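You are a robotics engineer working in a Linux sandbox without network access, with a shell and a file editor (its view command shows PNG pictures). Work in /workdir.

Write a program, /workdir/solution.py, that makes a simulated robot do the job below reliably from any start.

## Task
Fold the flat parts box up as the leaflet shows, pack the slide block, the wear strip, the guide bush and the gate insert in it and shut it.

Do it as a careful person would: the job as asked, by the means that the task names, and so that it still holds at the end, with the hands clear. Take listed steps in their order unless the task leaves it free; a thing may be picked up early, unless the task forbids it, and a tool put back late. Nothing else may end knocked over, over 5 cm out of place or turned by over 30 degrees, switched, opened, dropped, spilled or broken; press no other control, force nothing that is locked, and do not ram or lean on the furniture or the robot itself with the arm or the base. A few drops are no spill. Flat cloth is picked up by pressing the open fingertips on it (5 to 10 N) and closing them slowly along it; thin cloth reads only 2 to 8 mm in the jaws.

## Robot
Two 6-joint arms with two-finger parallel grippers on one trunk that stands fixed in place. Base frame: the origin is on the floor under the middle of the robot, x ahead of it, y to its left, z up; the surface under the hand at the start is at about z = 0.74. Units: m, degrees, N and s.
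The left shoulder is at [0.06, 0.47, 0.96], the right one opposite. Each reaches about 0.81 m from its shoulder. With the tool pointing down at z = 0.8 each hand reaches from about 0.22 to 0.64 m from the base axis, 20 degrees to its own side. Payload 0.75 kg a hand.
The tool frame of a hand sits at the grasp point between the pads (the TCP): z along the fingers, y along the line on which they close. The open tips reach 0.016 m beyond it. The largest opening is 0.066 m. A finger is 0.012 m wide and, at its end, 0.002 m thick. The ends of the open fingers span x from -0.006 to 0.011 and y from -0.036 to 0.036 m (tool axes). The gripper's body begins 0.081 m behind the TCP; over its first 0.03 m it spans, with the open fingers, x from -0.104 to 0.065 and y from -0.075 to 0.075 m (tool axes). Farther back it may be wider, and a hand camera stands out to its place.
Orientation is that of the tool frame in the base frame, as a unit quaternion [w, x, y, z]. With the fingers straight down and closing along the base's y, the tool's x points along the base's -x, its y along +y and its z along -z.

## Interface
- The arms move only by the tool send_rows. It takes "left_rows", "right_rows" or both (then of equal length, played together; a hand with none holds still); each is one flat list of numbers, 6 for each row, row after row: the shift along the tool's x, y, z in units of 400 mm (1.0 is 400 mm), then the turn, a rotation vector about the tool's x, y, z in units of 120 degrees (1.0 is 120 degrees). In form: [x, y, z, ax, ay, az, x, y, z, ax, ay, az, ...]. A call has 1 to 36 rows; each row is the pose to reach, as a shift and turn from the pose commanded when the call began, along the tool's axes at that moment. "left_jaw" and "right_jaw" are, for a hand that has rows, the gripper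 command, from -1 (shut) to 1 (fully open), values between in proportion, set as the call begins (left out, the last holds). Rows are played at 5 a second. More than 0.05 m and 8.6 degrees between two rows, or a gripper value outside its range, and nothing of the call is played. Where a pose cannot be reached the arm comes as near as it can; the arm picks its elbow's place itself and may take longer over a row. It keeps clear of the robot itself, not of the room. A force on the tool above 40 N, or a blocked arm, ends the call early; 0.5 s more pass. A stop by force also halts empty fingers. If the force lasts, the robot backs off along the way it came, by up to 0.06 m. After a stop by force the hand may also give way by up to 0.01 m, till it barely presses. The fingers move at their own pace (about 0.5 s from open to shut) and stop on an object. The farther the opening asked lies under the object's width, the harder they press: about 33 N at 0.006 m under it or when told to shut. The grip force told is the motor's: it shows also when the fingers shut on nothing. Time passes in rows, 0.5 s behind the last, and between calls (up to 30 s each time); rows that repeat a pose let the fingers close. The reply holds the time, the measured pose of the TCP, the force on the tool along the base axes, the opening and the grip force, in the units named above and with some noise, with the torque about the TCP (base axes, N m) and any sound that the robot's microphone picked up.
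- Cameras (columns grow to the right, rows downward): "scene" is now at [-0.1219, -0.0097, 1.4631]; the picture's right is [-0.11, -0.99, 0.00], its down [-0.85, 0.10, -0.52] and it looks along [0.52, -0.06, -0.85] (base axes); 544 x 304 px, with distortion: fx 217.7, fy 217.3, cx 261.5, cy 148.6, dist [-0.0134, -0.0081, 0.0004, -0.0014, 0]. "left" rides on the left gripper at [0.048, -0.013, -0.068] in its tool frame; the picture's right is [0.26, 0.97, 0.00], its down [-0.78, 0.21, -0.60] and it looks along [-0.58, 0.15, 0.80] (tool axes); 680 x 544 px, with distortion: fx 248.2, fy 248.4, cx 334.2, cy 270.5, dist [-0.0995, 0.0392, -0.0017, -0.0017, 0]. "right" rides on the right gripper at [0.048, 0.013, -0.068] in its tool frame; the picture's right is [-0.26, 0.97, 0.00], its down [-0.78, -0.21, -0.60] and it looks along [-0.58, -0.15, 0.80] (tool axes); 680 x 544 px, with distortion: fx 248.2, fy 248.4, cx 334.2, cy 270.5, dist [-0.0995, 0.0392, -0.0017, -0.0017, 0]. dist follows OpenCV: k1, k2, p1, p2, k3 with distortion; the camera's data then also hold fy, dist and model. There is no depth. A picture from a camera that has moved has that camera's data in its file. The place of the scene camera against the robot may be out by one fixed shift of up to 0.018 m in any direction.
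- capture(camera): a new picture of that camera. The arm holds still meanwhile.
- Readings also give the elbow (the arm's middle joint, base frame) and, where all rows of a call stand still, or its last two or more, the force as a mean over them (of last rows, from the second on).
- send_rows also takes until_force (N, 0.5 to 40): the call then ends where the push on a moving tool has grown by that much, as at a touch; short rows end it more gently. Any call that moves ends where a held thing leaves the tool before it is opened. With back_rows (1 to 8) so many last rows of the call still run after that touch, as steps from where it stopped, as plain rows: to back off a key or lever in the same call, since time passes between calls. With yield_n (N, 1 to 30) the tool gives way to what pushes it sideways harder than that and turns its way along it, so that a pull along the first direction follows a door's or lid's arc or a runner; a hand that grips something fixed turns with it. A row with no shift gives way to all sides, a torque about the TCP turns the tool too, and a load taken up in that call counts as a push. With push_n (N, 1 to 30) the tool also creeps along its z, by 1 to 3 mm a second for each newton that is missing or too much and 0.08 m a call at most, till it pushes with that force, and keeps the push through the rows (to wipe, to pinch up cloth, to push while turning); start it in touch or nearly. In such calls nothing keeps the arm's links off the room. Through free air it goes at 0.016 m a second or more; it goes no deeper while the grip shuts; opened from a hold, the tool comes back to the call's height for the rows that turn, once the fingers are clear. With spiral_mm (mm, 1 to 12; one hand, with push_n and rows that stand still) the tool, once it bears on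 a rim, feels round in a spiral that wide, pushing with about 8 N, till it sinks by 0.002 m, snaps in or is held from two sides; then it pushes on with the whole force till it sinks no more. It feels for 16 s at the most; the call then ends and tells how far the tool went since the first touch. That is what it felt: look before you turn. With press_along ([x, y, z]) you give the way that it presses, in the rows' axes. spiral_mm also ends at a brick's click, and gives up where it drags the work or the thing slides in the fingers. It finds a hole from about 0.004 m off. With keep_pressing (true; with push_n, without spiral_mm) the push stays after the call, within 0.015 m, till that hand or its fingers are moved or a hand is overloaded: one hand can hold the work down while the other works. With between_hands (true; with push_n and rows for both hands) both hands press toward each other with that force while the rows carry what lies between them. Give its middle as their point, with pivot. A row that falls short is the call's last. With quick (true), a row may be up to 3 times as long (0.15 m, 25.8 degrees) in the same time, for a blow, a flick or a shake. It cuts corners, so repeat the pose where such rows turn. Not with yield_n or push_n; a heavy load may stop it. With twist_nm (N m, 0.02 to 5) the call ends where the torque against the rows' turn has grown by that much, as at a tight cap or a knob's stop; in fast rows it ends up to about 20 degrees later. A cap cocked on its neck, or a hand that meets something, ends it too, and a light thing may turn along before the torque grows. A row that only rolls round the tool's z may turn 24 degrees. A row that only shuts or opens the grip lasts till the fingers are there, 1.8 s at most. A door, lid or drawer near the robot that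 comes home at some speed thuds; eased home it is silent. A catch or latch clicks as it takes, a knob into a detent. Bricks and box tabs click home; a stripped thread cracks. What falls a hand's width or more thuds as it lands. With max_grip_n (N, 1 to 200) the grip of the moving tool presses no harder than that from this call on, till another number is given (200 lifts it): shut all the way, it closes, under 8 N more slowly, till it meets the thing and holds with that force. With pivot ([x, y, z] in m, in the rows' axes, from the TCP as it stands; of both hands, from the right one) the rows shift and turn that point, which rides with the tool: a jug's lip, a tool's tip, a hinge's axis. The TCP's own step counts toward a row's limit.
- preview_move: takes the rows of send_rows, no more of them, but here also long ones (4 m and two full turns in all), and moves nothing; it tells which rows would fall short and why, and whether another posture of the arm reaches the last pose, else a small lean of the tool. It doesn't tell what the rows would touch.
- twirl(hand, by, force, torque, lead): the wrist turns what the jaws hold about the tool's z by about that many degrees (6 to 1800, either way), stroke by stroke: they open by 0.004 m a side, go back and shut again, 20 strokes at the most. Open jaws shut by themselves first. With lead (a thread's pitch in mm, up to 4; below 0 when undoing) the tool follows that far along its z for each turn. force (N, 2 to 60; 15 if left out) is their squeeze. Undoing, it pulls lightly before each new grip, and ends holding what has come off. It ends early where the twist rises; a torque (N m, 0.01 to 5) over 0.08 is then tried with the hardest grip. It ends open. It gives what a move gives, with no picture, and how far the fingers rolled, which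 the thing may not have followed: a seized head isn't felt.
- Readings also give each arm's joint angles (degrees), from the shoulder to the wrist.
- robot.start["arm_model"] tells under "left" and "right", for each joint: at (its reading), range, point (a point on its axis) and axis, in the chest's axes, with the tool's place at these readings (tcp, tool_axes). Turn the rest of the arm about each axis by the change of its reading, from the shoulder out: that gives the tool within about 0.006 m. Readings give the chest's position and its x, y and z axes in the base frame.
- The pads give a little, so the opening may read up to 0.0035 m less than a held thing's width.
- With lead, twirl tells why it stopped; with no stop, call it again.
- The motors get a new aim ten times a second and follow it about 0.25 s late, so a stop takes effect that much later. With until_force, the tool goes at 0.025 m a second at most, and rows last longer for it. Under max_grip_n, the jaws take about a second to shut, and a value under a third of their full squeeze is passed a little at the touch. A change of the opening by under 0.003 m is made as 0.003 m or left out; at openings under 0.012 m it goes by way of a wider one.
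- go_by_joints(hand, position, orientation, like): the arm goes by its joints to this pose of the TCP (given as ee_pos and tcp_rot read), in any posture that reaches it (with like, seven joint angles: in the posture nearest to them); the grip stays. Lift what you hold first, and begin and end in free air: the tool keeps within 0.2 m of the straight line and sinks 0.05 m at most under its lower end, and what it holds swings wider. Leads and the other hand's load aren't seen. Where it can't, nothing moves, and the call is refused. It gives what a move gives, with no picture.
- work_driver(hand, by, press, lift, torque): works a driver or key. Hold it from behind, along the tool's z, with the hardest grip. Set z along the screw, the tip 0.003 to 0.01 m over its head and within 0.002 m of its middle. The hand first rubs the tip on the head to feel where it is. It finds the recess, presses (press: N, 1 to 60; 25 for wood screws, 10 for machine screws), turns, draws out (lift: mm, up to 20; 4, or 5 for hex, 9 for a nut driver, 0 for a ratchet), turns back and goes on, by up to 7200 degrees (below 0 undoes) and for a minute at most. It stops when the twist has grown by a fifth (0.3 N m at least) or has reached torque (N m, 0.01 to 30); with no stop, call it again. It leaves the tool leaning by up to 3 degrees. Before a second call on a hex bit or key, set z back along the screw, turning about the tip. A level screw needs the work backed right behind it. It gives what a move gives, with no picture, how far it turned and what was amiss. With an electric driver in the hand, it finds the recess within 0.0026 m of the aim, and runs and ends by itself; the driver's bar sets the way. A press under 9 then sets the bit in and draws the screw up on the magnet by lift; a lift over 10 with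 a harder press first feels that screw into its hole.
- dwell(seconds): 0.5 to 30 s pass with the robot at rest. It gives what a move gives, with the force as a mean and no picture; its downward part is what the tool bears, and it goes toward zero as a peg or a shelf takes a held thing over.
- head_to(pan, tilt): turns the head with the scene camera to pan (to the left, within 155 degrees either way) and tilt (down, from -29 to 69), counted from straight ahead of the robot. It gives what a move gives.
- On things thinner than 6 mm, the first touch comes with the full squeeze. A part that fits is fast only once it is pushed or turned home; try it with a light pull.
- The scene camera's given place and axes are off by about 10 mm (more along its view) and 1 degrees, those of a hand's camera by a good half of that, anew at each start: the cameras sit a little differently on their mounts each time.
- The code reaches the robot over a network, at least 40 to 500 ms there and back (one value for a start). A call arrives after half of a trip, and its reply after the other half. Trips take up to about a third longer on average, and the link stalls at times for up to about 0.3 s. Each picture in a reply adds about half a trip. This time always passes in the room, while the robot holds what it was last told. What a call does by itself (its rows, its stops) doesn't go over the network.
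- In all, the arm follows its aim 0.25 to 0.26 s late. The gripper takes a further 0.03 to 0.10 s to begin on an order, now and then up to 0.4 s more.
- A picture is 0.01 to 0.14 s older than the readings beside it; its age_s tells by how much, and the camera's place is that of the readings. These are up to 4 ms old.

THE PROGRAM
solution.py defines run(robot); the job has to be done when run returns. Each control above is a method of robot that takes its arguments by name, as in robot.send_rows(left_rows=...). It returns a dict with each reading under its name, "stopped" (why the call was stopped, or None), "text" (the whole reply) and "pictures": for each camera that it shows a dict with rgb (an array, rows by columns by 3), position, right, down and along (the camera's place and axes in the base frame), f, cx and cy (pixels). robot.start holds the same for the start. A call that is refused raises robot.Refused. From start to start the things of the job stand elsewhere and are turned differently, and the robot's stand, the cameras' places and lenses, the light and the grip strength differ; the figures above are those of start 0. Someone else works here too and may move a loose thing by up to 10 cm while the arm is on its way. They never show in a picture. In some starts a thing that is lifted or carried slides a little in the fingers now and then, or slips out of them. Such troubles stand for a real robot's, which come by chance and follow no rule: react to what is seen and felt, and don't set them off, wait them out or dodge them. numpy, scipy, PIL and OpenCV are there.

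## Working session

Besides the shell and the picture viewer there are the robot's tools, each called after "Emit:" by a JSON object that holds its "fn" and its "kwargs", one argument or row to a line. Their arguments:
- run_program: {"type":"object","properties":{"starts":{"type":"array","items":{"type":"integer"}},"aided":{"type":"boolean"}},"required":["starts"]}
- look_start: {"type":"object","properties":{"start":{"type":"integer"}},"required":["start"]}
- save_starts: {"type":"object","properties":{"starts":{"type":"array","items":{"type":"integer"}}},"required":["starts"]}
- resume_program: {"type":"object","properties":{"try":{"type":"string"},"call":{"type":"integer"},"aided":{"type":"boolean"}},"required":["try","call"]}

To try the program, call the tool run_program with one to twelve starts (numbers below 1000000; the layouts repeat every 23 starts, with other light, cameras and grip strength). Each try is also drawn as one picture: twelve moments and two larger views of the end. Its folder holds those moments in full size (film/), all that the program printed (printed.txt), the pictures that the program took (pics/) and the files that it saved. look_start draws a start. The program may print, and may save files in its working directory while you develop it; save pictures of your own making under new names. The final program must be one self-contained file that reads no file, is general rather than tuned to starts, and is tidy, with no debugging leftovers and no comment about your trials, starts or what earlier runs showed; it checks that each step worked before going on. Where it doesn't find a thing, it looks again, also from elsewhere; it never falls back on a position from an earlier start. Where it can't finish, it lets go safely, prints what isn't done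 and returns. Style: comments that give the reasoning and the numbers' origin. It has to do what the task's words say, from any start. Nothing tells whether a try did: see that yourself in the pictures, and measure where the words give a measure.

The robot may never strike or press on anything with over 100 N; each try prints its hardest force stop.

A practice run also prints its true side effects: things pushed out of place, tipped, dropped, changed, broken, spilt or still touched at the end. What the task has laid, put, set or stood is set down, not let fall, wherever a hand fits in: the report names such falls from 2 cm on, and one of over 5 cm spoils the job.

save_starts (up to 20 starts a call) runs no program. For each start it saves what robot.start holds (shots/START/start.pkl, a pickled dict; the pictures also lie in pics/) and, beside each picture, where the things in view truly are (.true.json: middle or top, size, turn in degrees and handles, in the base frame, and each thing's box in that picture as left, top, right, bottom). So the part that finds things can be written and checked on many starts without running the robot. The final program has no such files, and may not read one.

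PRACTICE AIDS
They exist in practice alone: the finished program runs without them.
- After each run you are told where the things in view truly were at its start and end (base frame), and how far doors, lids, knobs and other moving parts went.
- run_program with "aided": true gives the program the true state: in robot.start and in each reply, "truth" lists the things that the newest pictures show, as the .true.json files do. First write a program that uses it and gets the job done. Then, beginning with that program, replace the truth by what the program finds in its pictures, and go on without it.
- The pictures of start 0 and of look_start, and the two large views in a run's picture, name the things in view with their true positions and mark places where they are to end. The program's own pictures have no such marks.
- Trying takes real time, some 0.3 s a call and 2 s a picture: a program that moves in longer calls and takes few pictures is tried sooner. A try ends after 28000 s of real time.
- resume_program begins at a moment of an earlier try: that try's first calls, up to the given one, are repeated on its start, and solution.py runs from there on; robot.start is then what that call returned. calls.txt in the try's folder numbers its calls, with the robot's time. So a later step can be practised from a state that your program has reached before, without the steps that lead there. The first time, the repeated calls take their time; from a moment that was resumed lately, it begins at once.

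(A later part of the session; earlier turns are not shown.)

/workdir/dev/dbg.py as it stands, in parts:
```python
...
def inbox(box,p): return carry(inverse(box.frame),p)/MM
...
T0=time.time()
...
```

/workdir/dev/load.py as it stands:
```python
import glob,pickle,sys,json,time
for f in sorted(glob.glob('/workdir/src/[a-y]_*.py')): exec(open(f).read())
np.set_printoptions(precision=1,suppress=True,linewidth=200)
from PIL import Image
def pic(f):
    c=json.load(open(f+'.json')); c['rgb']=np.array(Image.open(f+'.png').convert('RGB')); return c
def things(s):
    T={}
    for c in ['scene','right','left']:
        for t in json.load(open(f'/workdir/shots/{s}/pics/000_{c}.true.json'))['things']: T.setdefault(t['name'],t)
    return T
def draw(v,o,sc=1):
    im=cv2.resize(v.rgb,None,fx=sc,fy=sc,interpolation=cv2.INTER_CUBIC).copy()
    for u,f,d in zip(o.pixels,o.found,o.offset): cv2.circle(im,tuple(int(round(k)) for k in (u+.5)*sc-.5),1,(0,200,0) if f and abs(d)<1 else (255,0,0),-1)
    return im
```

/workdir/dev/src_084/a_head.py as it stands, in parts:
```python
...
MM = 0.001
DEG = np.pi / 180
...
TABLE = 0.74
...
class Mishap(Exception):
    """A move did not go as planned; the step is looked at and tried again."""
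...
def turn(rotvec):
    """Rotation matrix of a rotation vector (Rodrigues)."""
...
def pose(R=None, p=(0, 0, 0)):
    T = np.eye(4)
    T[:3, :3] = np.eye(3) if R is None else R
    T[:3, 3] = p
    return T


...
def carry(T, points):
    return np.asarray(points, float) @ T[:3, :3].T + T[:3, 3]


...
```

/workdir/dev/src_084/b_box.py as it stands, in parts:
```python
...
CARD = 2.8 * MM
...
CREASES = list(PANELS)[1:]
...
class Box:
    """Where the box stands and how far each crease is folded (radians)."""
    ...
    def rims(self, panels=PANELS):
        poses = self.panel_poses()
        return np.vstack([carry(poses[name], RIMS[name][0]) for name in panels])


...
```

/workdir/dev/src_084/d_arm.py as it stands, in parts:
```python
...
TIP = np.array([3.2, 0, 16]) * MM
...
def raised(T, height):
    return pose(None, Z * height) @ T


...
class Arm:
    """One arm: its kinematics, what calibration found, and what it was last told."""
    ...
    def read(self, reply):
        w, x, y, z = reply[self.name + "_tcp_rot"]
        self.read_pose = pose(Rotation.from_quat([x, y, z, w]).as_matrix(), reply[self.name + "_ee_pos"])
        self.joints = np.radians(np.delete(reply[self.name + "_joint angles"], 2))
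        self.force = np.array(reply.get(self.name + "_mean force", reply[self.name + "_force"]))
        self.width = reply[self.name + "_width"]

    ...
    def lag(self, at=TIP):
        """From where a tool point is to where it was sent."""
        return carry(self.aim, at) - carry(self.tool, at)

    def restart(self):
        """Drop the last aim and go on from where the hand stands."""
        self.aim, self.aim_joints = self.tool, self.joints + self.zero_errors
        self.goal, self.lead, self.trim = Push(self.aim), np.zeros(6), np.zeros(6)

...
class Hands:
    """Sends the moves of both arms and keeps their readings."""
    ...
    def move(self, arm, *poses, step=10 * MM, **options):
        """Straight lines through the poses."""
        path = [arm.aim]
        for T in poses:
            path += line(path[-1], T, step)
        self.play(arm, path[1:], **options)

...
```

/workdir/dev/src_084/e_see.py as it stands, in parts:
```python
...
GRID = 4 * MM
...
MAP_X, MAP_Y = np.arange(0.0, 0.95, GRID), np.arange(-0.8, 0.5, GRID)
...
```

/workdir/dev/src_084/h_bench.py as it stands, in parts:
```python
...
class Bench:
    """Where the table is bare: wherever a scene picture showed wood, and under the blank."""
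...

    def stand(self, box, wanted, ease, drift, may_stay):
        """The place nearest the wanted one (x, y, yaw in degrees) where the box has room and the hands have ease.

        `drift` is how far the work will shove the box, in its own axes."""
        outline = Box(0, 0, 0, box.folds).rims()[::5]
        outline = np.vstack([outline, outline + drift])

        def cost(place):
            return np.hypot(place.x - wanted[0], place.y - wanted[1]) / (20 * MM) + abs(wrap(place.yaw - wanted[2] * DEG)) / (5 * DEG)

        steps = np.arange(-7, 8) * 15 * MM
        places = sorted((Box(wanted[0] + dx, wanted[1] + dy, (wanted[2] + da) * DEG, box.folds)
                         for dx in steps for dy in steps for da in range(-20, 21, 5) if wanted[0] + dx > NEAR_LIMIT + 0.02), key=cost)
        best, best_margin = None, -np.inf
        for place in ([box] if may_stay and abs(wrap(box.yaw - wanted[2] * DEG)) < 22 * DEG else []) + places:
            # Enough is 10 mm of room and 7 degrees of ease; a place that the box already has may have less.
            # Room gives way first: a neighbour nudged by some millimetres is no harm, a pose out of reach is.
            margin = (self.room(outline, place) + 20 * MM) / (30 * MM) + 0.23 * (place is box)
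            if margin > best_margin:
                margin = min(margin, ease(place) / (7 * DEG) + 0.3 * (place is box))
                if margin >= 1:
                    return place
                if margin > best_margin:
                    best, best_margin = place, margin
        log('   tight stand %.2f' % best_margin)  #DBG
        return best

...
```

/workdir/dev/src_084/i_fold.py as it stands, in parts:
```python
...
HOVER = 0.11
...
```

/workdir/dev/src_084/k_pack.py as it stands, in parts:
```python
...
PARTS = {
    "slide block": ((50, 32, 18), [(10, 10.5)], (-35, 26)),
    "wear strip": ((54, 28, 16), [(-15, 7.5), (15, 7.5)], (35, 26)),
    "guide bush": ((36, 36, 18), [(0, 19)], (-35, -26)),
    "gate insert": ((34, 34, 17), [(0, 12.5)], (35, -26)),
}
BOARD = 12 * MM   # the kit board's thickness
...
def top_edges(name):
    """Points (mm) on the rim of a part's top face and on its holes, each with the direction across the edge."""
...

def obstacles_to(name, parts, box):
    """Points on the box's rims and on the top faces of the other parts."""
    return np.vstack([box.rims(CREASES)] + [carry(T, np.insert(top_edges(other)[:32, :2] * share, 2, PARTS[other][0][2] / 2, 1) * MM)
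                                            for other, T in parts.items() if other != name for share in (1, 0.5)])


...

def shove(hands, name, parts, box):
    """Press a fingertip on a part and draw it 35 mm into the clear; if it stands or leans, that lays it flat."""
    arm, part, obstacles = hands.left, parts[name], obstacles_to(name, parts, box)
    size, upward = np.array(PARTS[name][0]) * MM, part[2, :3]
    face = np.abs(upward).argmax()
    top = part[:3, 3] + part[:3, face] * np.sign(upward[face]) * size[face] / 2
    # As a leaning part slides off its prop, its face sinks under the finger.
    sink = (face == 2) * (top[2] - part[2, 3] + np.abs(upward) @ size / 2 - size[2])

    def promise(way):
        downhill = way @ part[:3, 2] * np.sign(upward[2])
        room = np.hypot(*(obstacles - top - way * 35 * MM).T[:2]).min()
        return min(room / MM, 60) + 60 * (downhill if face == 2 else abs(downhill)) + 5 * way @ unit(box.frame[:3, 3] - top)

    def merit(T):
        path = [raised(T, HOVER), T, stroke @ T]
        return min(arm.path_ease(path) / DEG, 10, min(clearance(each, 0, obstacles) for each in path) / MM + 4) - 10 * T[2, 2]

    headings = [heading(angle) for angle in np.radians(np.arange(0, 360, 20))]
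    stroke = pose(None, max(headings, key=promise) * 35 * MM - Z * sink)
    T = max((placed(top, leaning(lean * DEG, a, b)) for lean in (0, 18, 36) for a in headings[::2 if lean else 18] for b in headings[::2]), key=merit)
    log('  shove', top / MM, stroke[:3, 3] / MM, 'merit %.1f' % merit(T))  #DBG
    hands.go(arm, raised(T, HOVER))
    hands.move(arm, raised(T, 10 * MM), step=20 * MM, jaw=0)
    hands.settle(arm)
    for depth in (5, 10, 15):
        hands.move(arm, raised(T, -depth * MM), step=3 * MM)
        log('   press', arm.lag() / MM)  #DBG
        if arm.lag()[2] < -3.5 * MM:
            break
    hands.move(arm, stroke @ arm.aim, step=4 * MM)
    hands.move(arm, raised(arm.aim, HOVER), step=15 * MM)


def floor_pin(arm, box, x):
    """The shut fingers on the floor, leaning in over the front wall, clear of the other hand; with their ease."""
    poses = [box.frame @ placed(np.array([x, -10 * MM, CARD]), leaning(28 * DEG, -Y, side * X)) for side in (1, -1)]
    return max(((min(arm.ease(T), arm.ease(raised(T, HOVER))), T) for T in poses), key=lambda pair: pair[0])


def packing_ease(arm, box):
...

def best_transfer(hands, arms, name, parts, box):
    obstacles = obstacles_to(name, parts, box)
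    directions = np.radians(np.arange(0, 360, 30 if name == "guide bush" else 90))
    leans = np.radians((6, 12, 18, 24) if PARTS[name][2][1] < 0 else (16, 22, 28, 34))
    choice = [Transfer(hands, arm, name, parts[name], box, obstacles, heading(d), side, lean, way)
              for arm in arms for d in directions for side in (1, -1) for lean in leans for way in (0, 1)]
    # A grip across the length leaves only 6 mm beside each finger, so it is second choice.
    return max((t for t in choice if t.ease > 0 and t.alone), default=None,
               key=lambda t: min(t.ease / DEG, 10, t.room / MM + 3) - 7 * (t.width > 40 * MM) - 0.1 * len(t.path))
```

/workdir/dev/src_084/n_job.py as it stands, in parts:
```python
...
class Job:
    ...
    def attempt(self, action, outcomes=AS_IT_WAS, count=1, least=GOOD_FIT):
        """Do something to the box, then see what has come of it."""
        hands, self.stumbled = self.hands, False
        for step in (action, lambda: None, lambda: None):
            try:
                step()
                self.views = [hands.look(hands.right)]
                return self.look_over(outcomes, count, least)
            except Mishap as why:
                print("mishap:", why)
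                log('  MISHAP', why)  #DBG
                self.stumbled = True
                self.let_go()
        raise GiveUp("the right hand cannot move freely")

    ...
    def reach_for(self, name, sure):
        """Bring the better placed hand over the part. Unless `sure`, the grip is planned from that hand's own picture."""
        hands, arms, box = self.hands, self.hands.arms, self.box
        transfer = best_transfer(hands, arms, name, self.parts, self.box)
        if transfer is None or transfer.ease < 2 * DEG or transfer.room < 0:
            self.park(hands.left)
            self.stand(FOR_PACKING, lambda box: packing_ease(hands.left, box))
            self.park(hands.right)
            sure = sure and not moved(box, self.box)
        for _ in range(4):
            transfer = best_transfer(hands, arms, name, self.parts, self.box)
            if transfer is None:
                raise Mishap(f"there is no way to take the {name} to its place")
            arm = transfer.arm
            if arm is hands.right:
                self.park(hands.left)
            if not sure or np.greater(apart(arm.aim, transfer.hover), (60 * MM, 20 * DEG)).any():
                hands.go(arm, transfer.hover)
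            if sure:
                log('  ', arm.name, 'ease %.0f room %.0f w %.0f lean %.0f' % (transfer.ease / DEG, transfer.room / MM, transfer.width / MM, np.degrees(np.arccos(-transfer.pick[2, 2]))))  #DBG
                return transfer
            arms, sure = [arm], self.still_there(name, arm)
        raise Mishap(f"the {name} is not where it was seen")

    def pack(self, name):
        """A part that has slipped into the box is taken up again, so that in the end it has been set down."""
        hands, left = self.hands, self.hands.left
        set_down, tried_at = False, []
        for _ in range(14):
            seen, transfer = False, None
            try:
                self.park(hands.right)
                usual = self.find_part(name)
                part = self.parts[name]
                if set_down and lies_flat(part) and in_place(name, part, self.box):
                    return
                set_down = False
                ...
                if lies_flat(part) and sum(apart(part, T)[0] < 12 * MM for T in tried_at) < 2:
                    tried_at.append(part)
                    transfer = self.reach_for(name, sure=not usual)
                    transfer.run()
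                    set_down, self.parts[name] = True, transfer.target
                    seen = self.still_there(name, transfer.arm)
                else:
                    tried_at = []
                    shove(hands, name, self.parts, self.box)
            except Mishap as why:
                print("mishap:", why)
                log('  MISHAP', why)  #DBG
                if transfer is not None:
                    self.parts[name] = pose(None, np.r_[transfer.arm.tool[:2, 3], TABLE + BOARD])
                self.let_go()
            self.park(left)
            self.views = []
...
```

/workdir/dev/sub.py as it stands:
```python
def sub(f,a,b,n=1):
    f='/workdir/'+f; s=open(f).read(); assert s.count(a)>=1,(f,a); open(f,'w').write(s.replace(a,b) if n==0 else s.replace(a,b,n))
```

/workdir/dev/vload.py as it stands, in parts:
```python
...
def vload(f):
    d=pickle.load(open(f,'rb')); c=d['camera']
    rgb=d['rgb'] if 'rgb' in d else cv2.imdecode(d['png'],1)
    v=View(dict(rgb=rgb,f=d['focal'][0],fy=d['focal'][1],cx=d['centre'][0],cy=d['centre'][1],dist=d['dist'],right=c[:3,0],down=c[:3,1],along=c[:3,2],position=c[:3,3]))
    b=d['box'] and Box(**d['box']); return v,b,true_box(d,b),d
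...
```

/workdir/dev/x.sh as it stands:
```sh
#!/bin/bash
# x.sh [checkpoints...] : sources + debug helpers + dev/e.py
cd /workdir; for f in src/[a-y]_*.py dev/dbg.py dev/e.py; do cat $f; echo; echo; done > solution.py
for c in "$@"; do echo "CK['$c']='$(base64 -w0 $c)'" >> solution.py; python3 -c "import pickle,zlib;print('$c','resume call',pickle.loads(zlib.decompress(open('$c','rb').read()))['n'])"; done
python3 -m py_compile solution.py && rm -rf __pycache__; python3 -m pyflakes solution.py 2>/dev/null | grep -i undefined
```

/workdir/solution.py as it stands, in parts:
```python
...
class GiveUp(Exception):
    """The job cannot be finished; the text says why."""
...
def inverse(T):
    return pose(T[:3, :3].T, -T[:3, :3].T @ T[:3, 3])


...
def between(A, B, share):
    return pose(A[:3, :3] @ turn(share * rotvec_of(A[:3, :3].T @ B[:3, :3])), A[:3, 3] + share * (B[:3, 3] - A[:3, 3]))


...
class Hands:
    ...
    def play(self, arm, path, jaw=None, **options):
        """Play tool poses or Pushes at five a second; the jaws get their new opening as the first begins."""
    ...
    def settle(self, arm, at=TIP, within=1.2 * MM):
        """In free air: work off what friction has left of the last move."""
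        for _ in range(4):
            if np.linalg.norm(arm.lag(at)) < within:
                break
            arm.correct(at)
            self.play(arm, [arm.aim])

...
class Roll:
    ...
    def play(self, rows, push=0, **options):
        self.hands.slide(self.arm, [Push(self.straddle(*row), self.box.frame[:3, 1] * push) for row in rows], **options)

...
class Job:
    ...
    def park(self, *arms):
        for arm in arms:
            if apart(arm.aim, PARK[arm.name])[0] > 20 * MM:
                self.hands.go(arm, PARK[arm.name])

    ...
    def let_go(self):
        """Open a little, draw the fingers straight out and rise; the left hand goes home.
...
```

View /workdir/pics/bm.png

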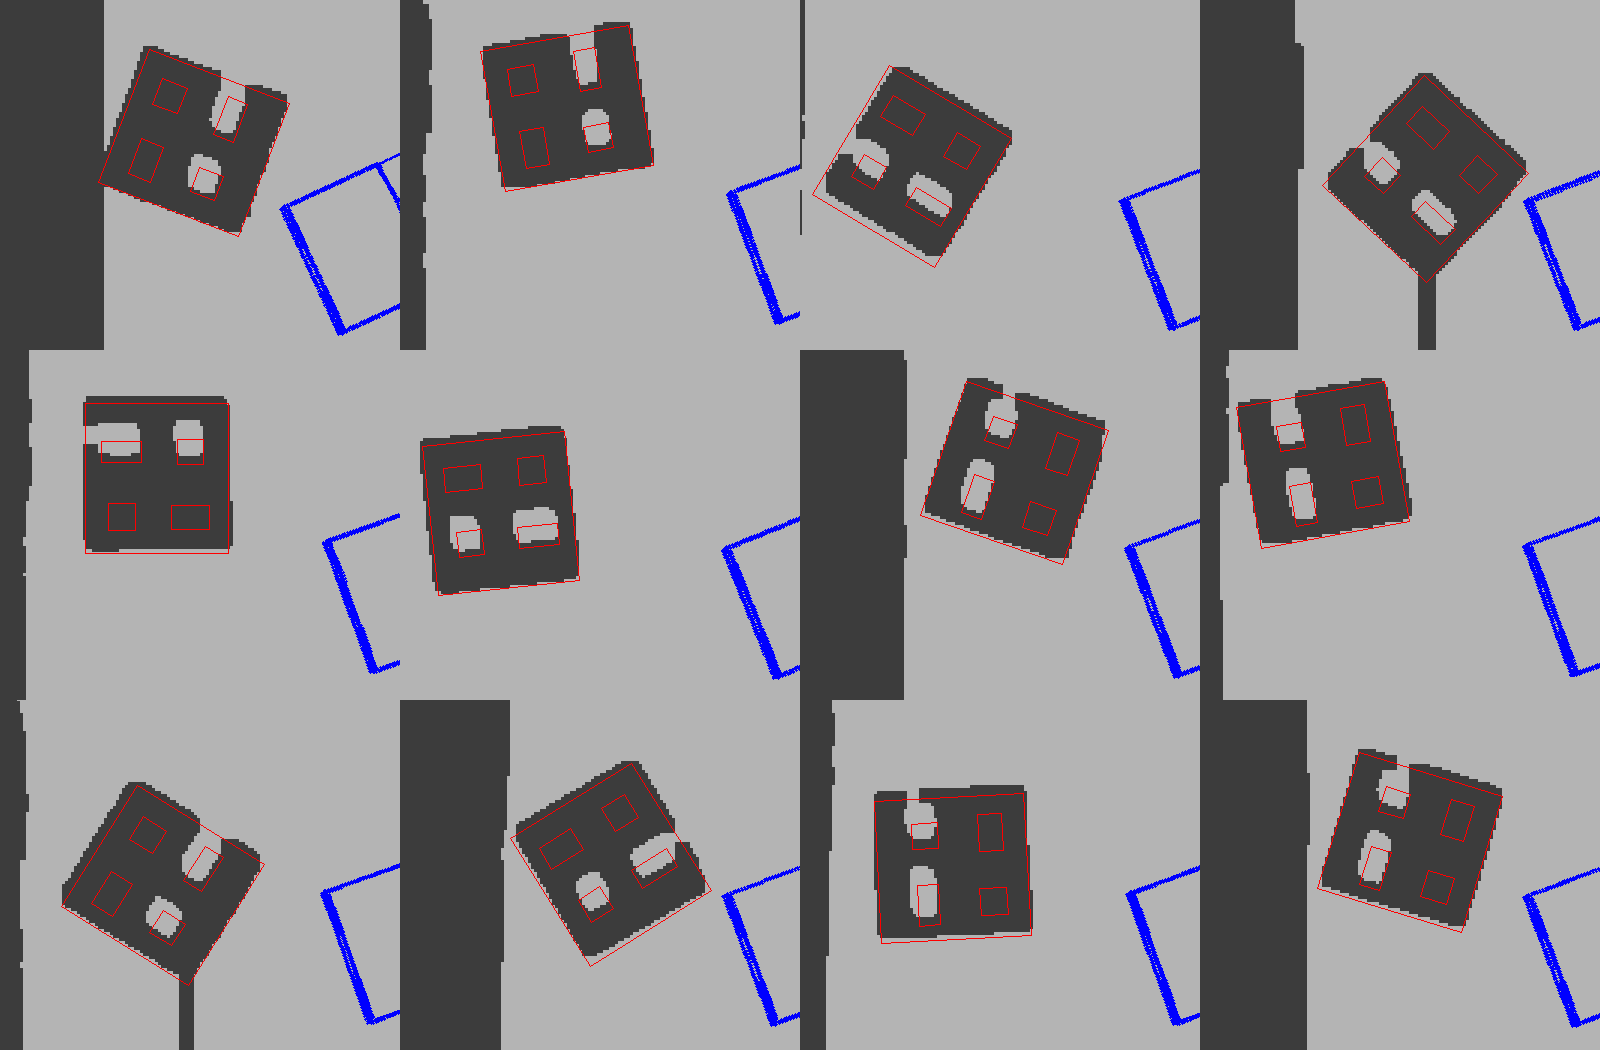

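```bash
cd /workdir; python3 - <<'E'
exec(open('/workdir/dev/sub.py').read())
sub('src/h_bench.py','''    def stand(self, box, wanted,''','''    def cover(self, near, height):
        """Points at a height over all that is not bare table within 0.1 m of a place."""
        rows, columns = np.nonzero(self.distance < 0)
        points = np.column_stack([MAP_X[rows], MAP_Y[columns], 0 * rows + height])
        return points[np.linalg.norm(points - near, axis=1) < 0.1]

    def stand(self, box, wanted,''')
sub('src/k_pack.py','''def obstacles_to(name, parts, box):
    """Points on the box's rims and on the top faces of the other parts."""
    return np.vstack([box.rims(CREASES)] + [carry(T, np.insert(top_edges(other)[:32, :2] * share, 2, PARTS[other][0][2] / 2, 1) * MM)
                                            for other, T in parts.items() if other != name for share in (1, 0.5)])
''','''def obstacles_to(name, parts, box, bench):
    """Points on the box's rims, on the top faces of the other parts and, for a part that has come off it, on the board."""
    points = [box.rims(CREASES)] + [carry(T, np.insert(top_edges(other)[:32, :2] * share, 2, PARTS[other][0][2] / 2, 1) * MM)
                                    for other, T in parts.items() if other != name for share in (1, 0.5)]
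    part = parts[name]
    if part[2, 3] - np.abs(part[2, :3]) @ PARTS[name][0] * MM / 2 < TABLE + BOARD / 2:
        points.append(bench.cover(part[:3, 3], TABLE + BOARD))
    return np.vstack(points)
''')
sub('src/k_pack.py','''def shove(hands, name, parts, box):
    """Press a fingertip on a part and draw it 35 mm into the clear; if it stands or leans, that lays it flat."""
    arm, part, obstacles = hands.left, parts[name], obstacles_to(name, parts, box)
''','''def shove(hands, name, parts, box, bench):
    """Press a fingertip on a part and draw it 35 mm into the clear; if it stands or leans, that lays it flat."""
    arm, part, obstacles = hands.left, parts[name], obstacles_to(name, parts, box, bench)
''')
sub('src/k_pack.py','''    stroke = pose(None, max(headings, key=promise) * 35 * MM - Z * sink)
''','''    way = max(headings, key=promise)
    stroke = pose(None, way * 35 * MM - Z * sink)
''')
sub('src/k_pack.py','''    hands.move(arm, stroke @ arm.aim, step=4 * MM)
    hands.move(arm, raised(arm.aim, HOVER), step=15 * MM)
''','''    hands.move(arm, stroke @ arm.aim, step=4 * MM)
    # Sideways the arm gives by up to 7 mm a newton, so the aim goes on until the finger has come along.
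    for _ in range(4):
        log('   drawn %.0f' % ((carry(arm.tool, TIP) - top) @ way / MM), arm.lag() / MM)  #DBG
        if (carry(arm.tool, TIP) - top) @ way > 25 * MM:
            break
        hands.move(arm, pose(None, way * 15 * MM) @ arm.aim, step=4 * MM)
    arm.restart()
    hands.move(arm, raised(arm.aim, HOVER), step=15 * MM)
''')
sub('src/k_pack.py','''def best_transfer(hands, arms, name, parts, box):
    obstacles = obstacles_to(name, parts, box)
''','''def best_transfer(hands, arms, name, parts, box, bench):
    obstacles = obstacles_to(name, parts, box, bench)
''')
sub('src/n_job.py','best_transfer(hands, arms, name, self.parts, self.box)','best_transfer(hands, arms, name, self.parts, self.box, self.bench)',0)
sub('src/n_job.py','shove(hands, name, self.parts, self.box)','shove(hands, name, self.parts, self.box, self.bench)')
sub('src/n_job.py','for _ in range(14):','for _ in range(18):')
sub('src/n_job.py','''        for step in (action, lambda: None, lambda: None):
''','''        for step in (action, lambda: None, lambda: None):   # after a mishap, only the look is repeated
''')
E
cat > /tmp/t.py <<'E'
exec(open('/workdir/dev/vload.py').read())
import time
class R: pass
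for s,ck,name,est in ((125,14,'slide block',None),(131,15,'wear strip',None),(132,15,'wear strip',None)):
    d=pickle.loads(zlib.decompress(open(f'/workdir/runs/083_start{s}/step{ck}.ck','rb').read()))
    H=Hands.__new__(Hands); H.left,H.right=H.arms=Arm('left'),Arm('right')
    for a,v in zip(H.arms,d['arms']): vars(a).update(v)
    bench=Bench.__new__(Bench); bare=np.unpackbits(d['bare'])[:len(MAP_X)*len(MAP_Y)].reshape(len(MAP_X),-1)
    bench.distance=(cv2.distanceTransform(bare,cv2.DIST_L2,5)-cv2.distanceTransform(1-bare,cv2.DIST_L2,5))*GRID
    box=Box(**d['box']); parts=d['more']['parts']; t=d['all'][name]
    print(s,t['centre'],t['yaw'],t['tilt'],'board',d['all']['grey kit board']['centre'],d['all']['grey kit board']['yaw'])
    p=np.array(t['centre'])+d['more']['off']; p[2]=TABLE+CARD/2+PARTS[name][0][2]*MM/2
    parts[name]=pose(turn(Z*t['yaw']*DEG),p)
    t0=time.time(); tr=best_transfer(H,H.arms,name,parts,box,bench); print('  transfer',tr and (tr.arm.name,tr.ease/DEG,tr.room/MM,tr.width/MM),'%.1fs'%(time.time()-t0),len(obstacles_to(name,parts,box,bench)))
    def log(*a): print('  ',*a)
    def stop(*a,**k): raise Mishap('x')
    H.go=stop
    try: shove(H,name,parts,box,bench)
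    except Mishap: print('   %.1fs'%(time.time()-t0))
E
python3 /tmp/t.py
```

```text
125 [0.334, 0.039, 0.749] -42.0 180 board [0.473, 0.127, 0.746] -22.0
  transfer ('left', np.float64(6.706386412364434), np.float64(0.7241649104003794), np.float64(32.00000000000001)) 2.1s 2937
     shove [335.3  37.2 759.4] [-32.9 -12.   -0. ] merit 20.0
   3.7s
131 [0.363, 0.032, 0.755] 103.0 145 board [0.496, 0.096, 0.746] 160.0
  transfer ('left', np.float64(6.079689586680494), np.float64(-0.5253089759272785), np.float64(54.00000000000001)) 2.1s 3056
     shove [365.7  34.  757.4] [-35.   0.  -0.] merit 20.0
   3.8s
132 [0.386, 0.049, 0.748] 157.0 0 board [0.515, 0.21, 0.746] -169.0
  transfer ('left', np.float64(3.2981520847889505), np.float64(2.9706998483907605), np.float64(28.0)) 1.9s 2694
     shove [385.5  53.7 757.4] [-26.8 -22.5  -0. ] merit 20.0
   3.5s
```

```bash
cd /workdir; cp dev/e.py dev/e_083.py; cat > dev/e.py <<'E'
LAST=None; PEEK[0]=False
SAB={}; BEGAN=[0]
def sabotage(t):
    k=SAB[t.name]=SAB.get(t.name,0)+1
    if k>1 or time.time()-T0>2900: return
    rng=np.random.default_rng(int(t.hands.reply['time']*1000)); B=JOB[0].bench
    D=cv2.morphologyEx((B.distance>0).astype(np.uint8),cv2.MORPH_OPEN,np.ones((17,17),np.uint8))
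    D=(cv2.distanceTransform(D,cv2.DIST_L2,5)-cv2.distanceTransform(1-D,cv2.DIST_L2,5))*GRID
    seat=inverse(t.target)@t.place; want=rng.uniform(0,24)*MM
    fine=[(i,between(a,b,s)) for i,(a,b) in enumerate(zip(t.path,t.path[1:])) for s in (0,.25,.5,.75)]
    d=[map_coordinates(D,(((T@inverse(seat))[:2,3]-[MAP_X[0],MAP_Y[0]])/GRID)[:,None],order=1)[0] for _,T in fine]
    j=int(np.argmax(np.array(d)>want)); i,T=fine[j]
    t.hands.play(t.arm,t.path[:i+1]+[T])
    m=(T@inverse(seat))[:3,3]; outside=(np.abs(carry(inverse(JOB[0].box.frame),m))[:2]/MM-(93,73)).max()
    if outside>70 and rng.uniform()<0.6: T=raised(T,TABLE+32*MM-m[2]); t.hands.move(t.arm,T)
    t.hands.settle(t.arm)
    t.hands.play(t.arm,[T]*2,jaw=t.width+8*MM)
    R=t.hands.robot; t.hands.move(t.arm,raised(T,50*MM),step=20*MM); R.capture(camera='scene'); p=R.all.get(t.name)
    log('  DROP',t.name,'edge %.0f'%(d[j]/MM),'from',inbox(JOB[0].box,(T@inverse(seat))[:3,3]),'to',p and inbox(JOB[0].box,np.array(p['centre'])+JOB[0].off),p and 'tilt %s'%p['tilt'],p and p['centre'])
    raise Mishap('sabotage')
_pack,_find=Job.pack,Job.find_part
def _find2(self,name):
    if time.time()-BEGAN[0]>750 or time.time()-T0>3500: raise GiveUp('test time cap')
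    return _find(self,name)
def _pack2(self,name):
    BEGAN[0]=time.time()
    try: _pack(self,name)
    except GiveUp as why: log('PACK FAILED',name,why,self.hands.robot.all.get(name)); self.let_go(); self.park(self.hands.left)
Job.pack,Job.find_part=_pack2,_find2
E
bash dev/x.sh
cat > /tmp/t2.py <<'E'
exec(open('/workdir/dev/vload.py').read()); exec(open('/workdir/dev/e.py').read())
def log(*a): print('  ',*a)
for s in (125,128,133):
    d=pickle.loads(zlib.decompress(open(f'/workdir/runs/083_start{s}/step14.ck','rb').read()))
    H=Hands.__new__(Hands); H.left,H.right=H.arms=Arm('left'),Arm('right')
    for a,v in zip(H.arms,d['arms']): vars(a).update(v)
    bench=Bench.__new__(Bench); bare=np.unpackbits(d['bare'])[:len(MAP_X)*len(MAP_Y)].reshape(len(MAP_X),-1)
    bench.distance=(cv2.distanceTransform(bare,cv2.DIST_L2,5)-cv2.distanceTransform(1-bare,cv2.DIST_L2,5))*GRID
    class J: pass
    J.bench=bench; J.box=Box(**d['box']); J.off=d['more']['off']; JOB[0]=J
    H.reply={'time':s*1.37}; H.play=H.move=H.settle=lambda *a,**k:None
    class Rb: all=d['all']; capture=staticmethod(lambda **k:None)
    H.robot=Rb; SAB.clear()
    for name in list(PARTS)[1:]:
        if name not in d['more']['parts']: continue
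        tr=best_transfer(H,H.arms,name,d['more']['parts'],J.box,bench); H.reply['time']+=1
        try: tr and sabotage(tr)
        except Mishap: pass
E
python3 /tmp/t2.py
```

```text
     DROP wear strip edge 4 from [-169.7  -64.    81.9] to [-239.1  -92.9   20. ] tilt 0 [0.503, 0.077, 0.76]
     DROP guide bush edge 10 from [-143.9  -79.5   91.1] to [-302.9 -151.3   21. ] tilt 0 [0.536, 0.157, 0.761]
     DROP gate insert edge 7 from [-107.5 -117.2   91.5] to [-177.  -160.8   20. ] tilt 0 [0.418, 0.112, 0.76]
     DROP wear strip edge 8 from [ -82.1 -114.4   91. ] to [-122.4 -162.9   20. ] tilt 0 [0.357, 0.067, 0.76]
     DROP guide bush edge 15 from [-99.2 -55.4  92. ] to [-155.6  -81.7   21. ] tilt 0 [0.421, 0.007, 0.761]
     DROP gate insert edge 6 from [ -85.7 -111.    91.5] to [-207.6 -197.6   20. ] tilt 0 [0.42, 0.134, 0.76]
     DROP wear strip edge 21 from [-111.6  -95.3   91. ] to [-177.2 -149.1   20. ] tilt 0 [0.434, 0.111, 0.76]
     DROP guide bush edge 7 from [-127.3  -99.    92. ] to [-248.9 -197.7   21. ] tilt 0 [0.479, 0.185, 0.761]
     DROP gate insert edge 12 from [ -76.4 -163.6   76.6] to [-125.4 -225.7   20. ] tilt 0 [0.355, 0.159, 0.76]
```

Emit:
{"fn": "run_program", "kwargs": {
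  "starts": [143,144,145,146,147,148,149,150,151,152,153,154],
  "aided": true
}}

```text
start 143: the program ran to its end; ended at 2723 s after 1628 calls; force stops 0; side effects: rb back is still touched; rb slide was dropped, not set down; picture: runs/085_start143/film.png
truly, at the start (base frame, m): flat parts box middle [0.422, -0.258, 0.741], turned -113.0 degrees; slide block middle [0.325, 0.043, 0.761], turned 69.0 degrees; flat parts box inside top [0.424, -0.258, 0.743], turned -113.0 degrees; wear strip middle [0.439, 0.098, 0.76], turned 69.0 degrees; guide bush middle [0.357, 0.129, 0.761], turned 69.0 degrees; gate insert middle [0.406, 0.012, 0.76], turned 69.0 degrees; grey kit board middle [0.389, 0.066, 0.746], turned 69.0 degrees; flat parts box front wall middle [0.334, -0.221, 0.741], turned to -0.0 degrees (shut 90.0, open 0.0); flat parts box wall top middle [0.308, -0.21, 0.741], turned to -0.0 degrees (shut 90.0, open 0.0); flat parts box left side middle [0.467, -0.151, 0.741], turned to 0.0 degrees (shut 90.0, open 0.0); flat parts box back wall middle [0.511, -0.295, 0.741], turned to -0.0 degrees (shut 90.0, open 0.0); flat parts box right side middle [0.378, -0.365, 0.741], turned to 0.0 degrees (shut 90.0, open 0.0); flat parts box inner wall middle [0.283, -0.199, 0.741], turned to 0.0 degrees (shut 90.0, open 0.0); flat parts box left front ear middle [0.377, -0.113, 0.741], turned to -0.0 degrees (shut 90.0, open 0.0); flat parts box right front ear middle [0.288, -0.327, 0.741], turned to -0.0 degrees (shut 90.0, open 0.0); flat parts box left back ear middle [0.555, -0.188, 0.741], turned to 0.0 degrees (shut 90.0, open 0.0)
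truly, at the end (base frame, m): flat parts box middle [0.28, -0.304, 0.741], turned 169.0 degrees; slide block middle [0.335, -0.023, 0.759], turned 21.0 degrees; flat parts box inside top [0.279, -0.305, 0.743], turned 169.0 degrees; wear strip middle [0.241, -0.319, 0.751], turned 78.0 degrees; guide bush middle [0.323, -0.271, 0.752], turned -89.0 degrees; gate insert middle [0.253, -0.259, 0.751], turned -102.0 degrees; flat parts box lid flap middle [0.283, -0.285, 0.894], turned to 57.4 degrees (shut 90.0, open 0.0); flat parts box lid middle [0.271, -0.344, 0.843], turned to 48.9 degrees (shut 90.0, open 0.0); flat parts box left lid wing middle [0.36, -0.345, 0.834], turned to 89.3 degrees (shut 90.0, open 0.0); flat parts box right lid wing middle [0.189, -0.311, 0.834], turned to 89.1 degrees (shut 90.0, open 0.0); flat parts box left back ear middle [0.328, -0.383, 0.765], turned to 89.1 degrees (shut 90.0, open 0.0); flat parts box back wall middle [0.265, -0.379, 0.766], turned to 78.2 degrees (shut 90.0, open 0.0); flat parts box left side middle [0.369, -0.322, 0.766], turned to 91.1 degrees (shut 90.0, open 0.0); flat parts box right back ear middle [0.204, -0.359, 0.765], turned to 89.1 degrees (shut 90.0, open 0.0); flat parts box wall top middle [0.293, -0.237, 0.791], turned to 84.5 degrees (shut 90.0, open 0.0); flat parts box right side middle [0.19, -0.286, 0.766], turned to 91.0 degrees (shut 90.0, open 0.0)
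truly, parts that move: flat parts box front wall turns from 90 (shut) to 0 (open) degrees: -0 at the start, -0.5 to 90.7 on the way, 89.4 at the end; flat parts box wall top turns from 90 (shut) to 0 (open) degrees: -0 at the start, -0 to 85 on the way, 84.5 at the end; flat parts box left side turns from 90 (shut) to 0 (open) degrees: 0 at the start, 0 to 145.1 on the way, 91.1 at the end; flat parts box back wall turns from 90 (shut) to 0 (open) degrees: -0 at the start, -1.4 to 90.5 on the way, 78.2 at the end; flat parts box right side turns from 90 (shut) to 0 (open) degrees: 0 at the start, 0 to 148.5 on the way, 91 at the end; flat parts box inner wall turns from 90 (shut) to 0 (open) degrees: 0 at the start, 0 to 137 on the way, 94.6 at the end; flat parts box left front ear turns from 90 (shut) to 0 (open) degrees: -0 at the start, -18.1 to 157.9 on the way, 89.6 at the end; flat parts box right front ear turns from 90 (shut) to 0 (open) degrees: -0 at the start, -25.5 to 158.6 on the way, 89.6 at the end
mishap: sabotage
mishap: there is no way to take the slide block to its place
mishap: there is no way to take the slide block to its place
mishap: there is no way to take the slide block to its place
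mishap: there is no way to take the slide block to its place
mishap: there is no way to take the slide block to its place
mishap: there is no way to take the slide block to its place
mishap: sabotage
mishap: stopped in row 5 (right hand): the held thing left the tool; the commanded pose is now the measured one
mishap: the lid has come down on a wall
mishap: the lid has come down on a wall
mishap: the lid has come down on a wall
mishap: the lid has come down on a wall
mishap: the lid has come down on a wall
mishap: the lid has come down on a wall
mishap: the lid has come down on a wall
Stopped: the lid does not stay shut. Not done: shut the lid.

start 144: the program ran to its end; ended at 1680 s after 1067 calls; force stops 0; side effects: none; picture: runs/085_start144/film.png
truly, at the start (base frame, m): flat parts box middle [0.326, -0.175, 0.741], turned -97.0 degrees; slide block middle [0.417, 0.053, 0.761], turned 180.0 degrees; flat parts box inside top [0.328, -0.176, 0.743], turned -97.0 degrees; wear strip middle [0.325, 0.14, 0.76], turned 180.0 degrees; guide bush middle [0.325, 0.053, 0.761], turned 180.0 degrees; gate insert middle [0.417, 0.14, 0.76], turned 180.0 degrees; flat parts box back wall middle [0.422, -0.187, 0.741], turned to -0.0 degrees (shut 90.0, open 0.0); flat parts box right back ear middle [0.408, -0.302, 0.741], turned to 0.0 degrees (shut 90.0, open 0.0); flat parts box lid middle [0.512, -0.198, 0.741], turned to 0.0 degrees (shut 90.0, open 0.0); flat parts box left back ear middle [0.435, -0.072, 0.741], turned to 0.0 degrees (shut 90.0, open 0.0); flat parts box right side middle [0.313, -0.291, 0.741], turned to 0.0 degrees (shut 90.0, open 0.0); flat parts box left side middle [0.34, -0.06, 0.741], turned to 0.0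 degrees (shut 90.0, open 0.0); flat parts box right lid wing middle [0.503, -0.303, 0.741], turned to 0.0 degrees (shut 90.0, open 0.0); flat parts box left lid wing middle [0.528, -0.093, 0.741], turned to 0.0 degrees (shut 90.0, open 0.0); flat parts box front wall middle [0.231, -0.164, 0.741], turned to -0.0 degrees (shut 90.0, open 0.0); flat parts box wall top middle [0.203, -0.161, 0.741], turned to -0.0 degrees (shut 90.0, open 0.0)
truly, at the end (base frame, m): flat parts box middle [0.336, -0.128, 0.741], turned -156.0 degrees; slide block middle [0.376, -0.136, 0.752], turned 115.0 degrees; flat parts box inside top [0.337, -0.129, 0.743], turned -156.0 degrees; wear strip middle [0.314, -0.166, 0.751], turned -158.0 degrees; guide bush middle [0.358, -0.091, 0.752], turned -15.0 degrees; gate insert middle [0.295, -0.119, 0.751], turned -157.0 degrees; flat parts box right back ear middle [0.305, -0.216, 0.766], turned to 89.6 degrees (shut 90.0, open 0.0); flat parts box back wall middle [0.366, -0.194, 0.766], turned to 87.4 degrees (shut 90.0, open 0.0); flat parts box right lid wing middle [0.259, -0.166, 0.772], turned to 91.8 degrees (shut 90.0, open 0.0); grey kit board middle [0.371, 0.106, 0.746], turned 180.0 degrees; flat parts box right side middle [0.252, -0.165, 0.766], turned to 89.2 degrees (shut 90.0, open 0.0); flat parts box lid middle [0.339, -0.134, 0.79], turned to 92.8 degrees (shut 90.0, open 0.0); flat parts box left back ear middle [0.423, -0.165, 0.766], turned to 89.6 degrees (shut 90.0, open 0.0); blue t-shirt middle [0.543, -0.671, 0.786], its own corners (two of the hem, then the upper outer ends) [[0.586, -0.573, 0.742], [0.567, -0.605, 0.741], [0.503, -0.574, 0.771], [0.517, -0.575, 0.744]], the middle of its top edge [0.522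, -0.73, 0.819], 12% lying open; flat parts box right front ear middle [0.252, -0.09, 0.766], turned to 89.6 degrees (shut 90.0, open 0.0); flat parts box wall top middle [0.309, -0.065, 0.791], turned to 80.2 degrees (shut 90.0, open 0.0)
truly, parts that move: flat parts box back wall turns from 90 (shut) to 0 (open) degrees: -0 at the start, -1.4 to 90.5 on the way, 87.4 at the end; flat parts box right back ear turns from 90 (shut) to 0 (open) degrees: 0 at the start, -18.9 to 157.8 on the way, 89.6 at the end; flat parts box lid turns from 90 (shut) to 0 (open) degrees: 0 at the start, -0.6 to 92.8 on the way, 92.8 at the end; flat parts box left back ear turns from 90 (shut) to 0 (open) degrees: 0 at the start, -21.5 to 160.8 on the way, 89.6 at the end; flat parts box right side turns from 90 (shut) to 0 (open) degrees: 0 at the start, 0 to 146.3 on the way, 89.2 at the end; flat parts box left side turns from 90 (shut) to 0 (open) degrees: 0 at the start, 0 to 147 on the way, 89.2 at the end; flat parts box right lid wing turns from 90 (shut) to 0 (open) degrees: 0 at the start, 0 to 169.1 on the way, 91.8 at the end; flat parts box left lid wing turns from 90 (shut) to 0 (open) degrees: 0 at the start, 0 to 172 on the way, 92.5 at the end
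mishap: sabotage
mishap: sabotage
mishap: sabotage
mishap: sabotage
The box is folded, packed and shut.

start 145: the program ran to its end; ended at 1845 s after 1089 calls; force stops 0; side effects: none; picture: runs/085_start145/film.png
truly, at the start (base frame, m): flat parts box middle [0.357, -0.249, 0.741], turned 162.0 degrees; slide block middle [0.431, 0.041, 0.761], turned 107.0 degrees; flat parts box inside top [0.357, -0.25, 0.743], turned 162.0 degrees; wear strip middle [0.486, 0.154, 0.76], turned 107.0 degrees; guide bush middle [0.403, 0.128, 0.761], turned 107.0 degrees; gate insert middle [0.514, 0.066, 0.76], turned 107.0 degrees; flat parts box right front ear middle [0.278, -0.12, 0.741], turned to -0.0 degrees (shut 90.0, open 0.0); flat parts box front wall middle [0.388, -0.158, 0.741], turned to -0.0 degrees (shut 90.0, open 0.0); flat parts box wall top middle [0.397, -0.131, 0.741], turned to -0.0 degrees (shut 90.0, open 0.0); flat parts box inner wall middle [0.405, -0.105, 0.741], turned to -0.0 degrees (shut 90.0, open 0.0); flat parts box right side middle [0.247, -0.212, 0.741], turned to 0.0 degrees (shut 90.0, open 0.0); flat parts box left front ear middle [0.498, -0.193, 0.741], turned to -0.0 degrees (shut 90.0, open 0.0); flat parts box right back ear middle [0.217, -0.303, 0.741], turned to 0.0 degrees (shut 90.0, open 0.0); flat parts box back wall middle [0.327, -0.34, 0.741], turned to -0.0 degrees (shut 90.0, open 0.0); flat parts box left side middle [0.467, -0.286, 0.741], turned to 0.0 degrees (shut 90.0, open 0.0); grey kit board middle [0.467, 0.099, 0.746], turned 107.0 degrees
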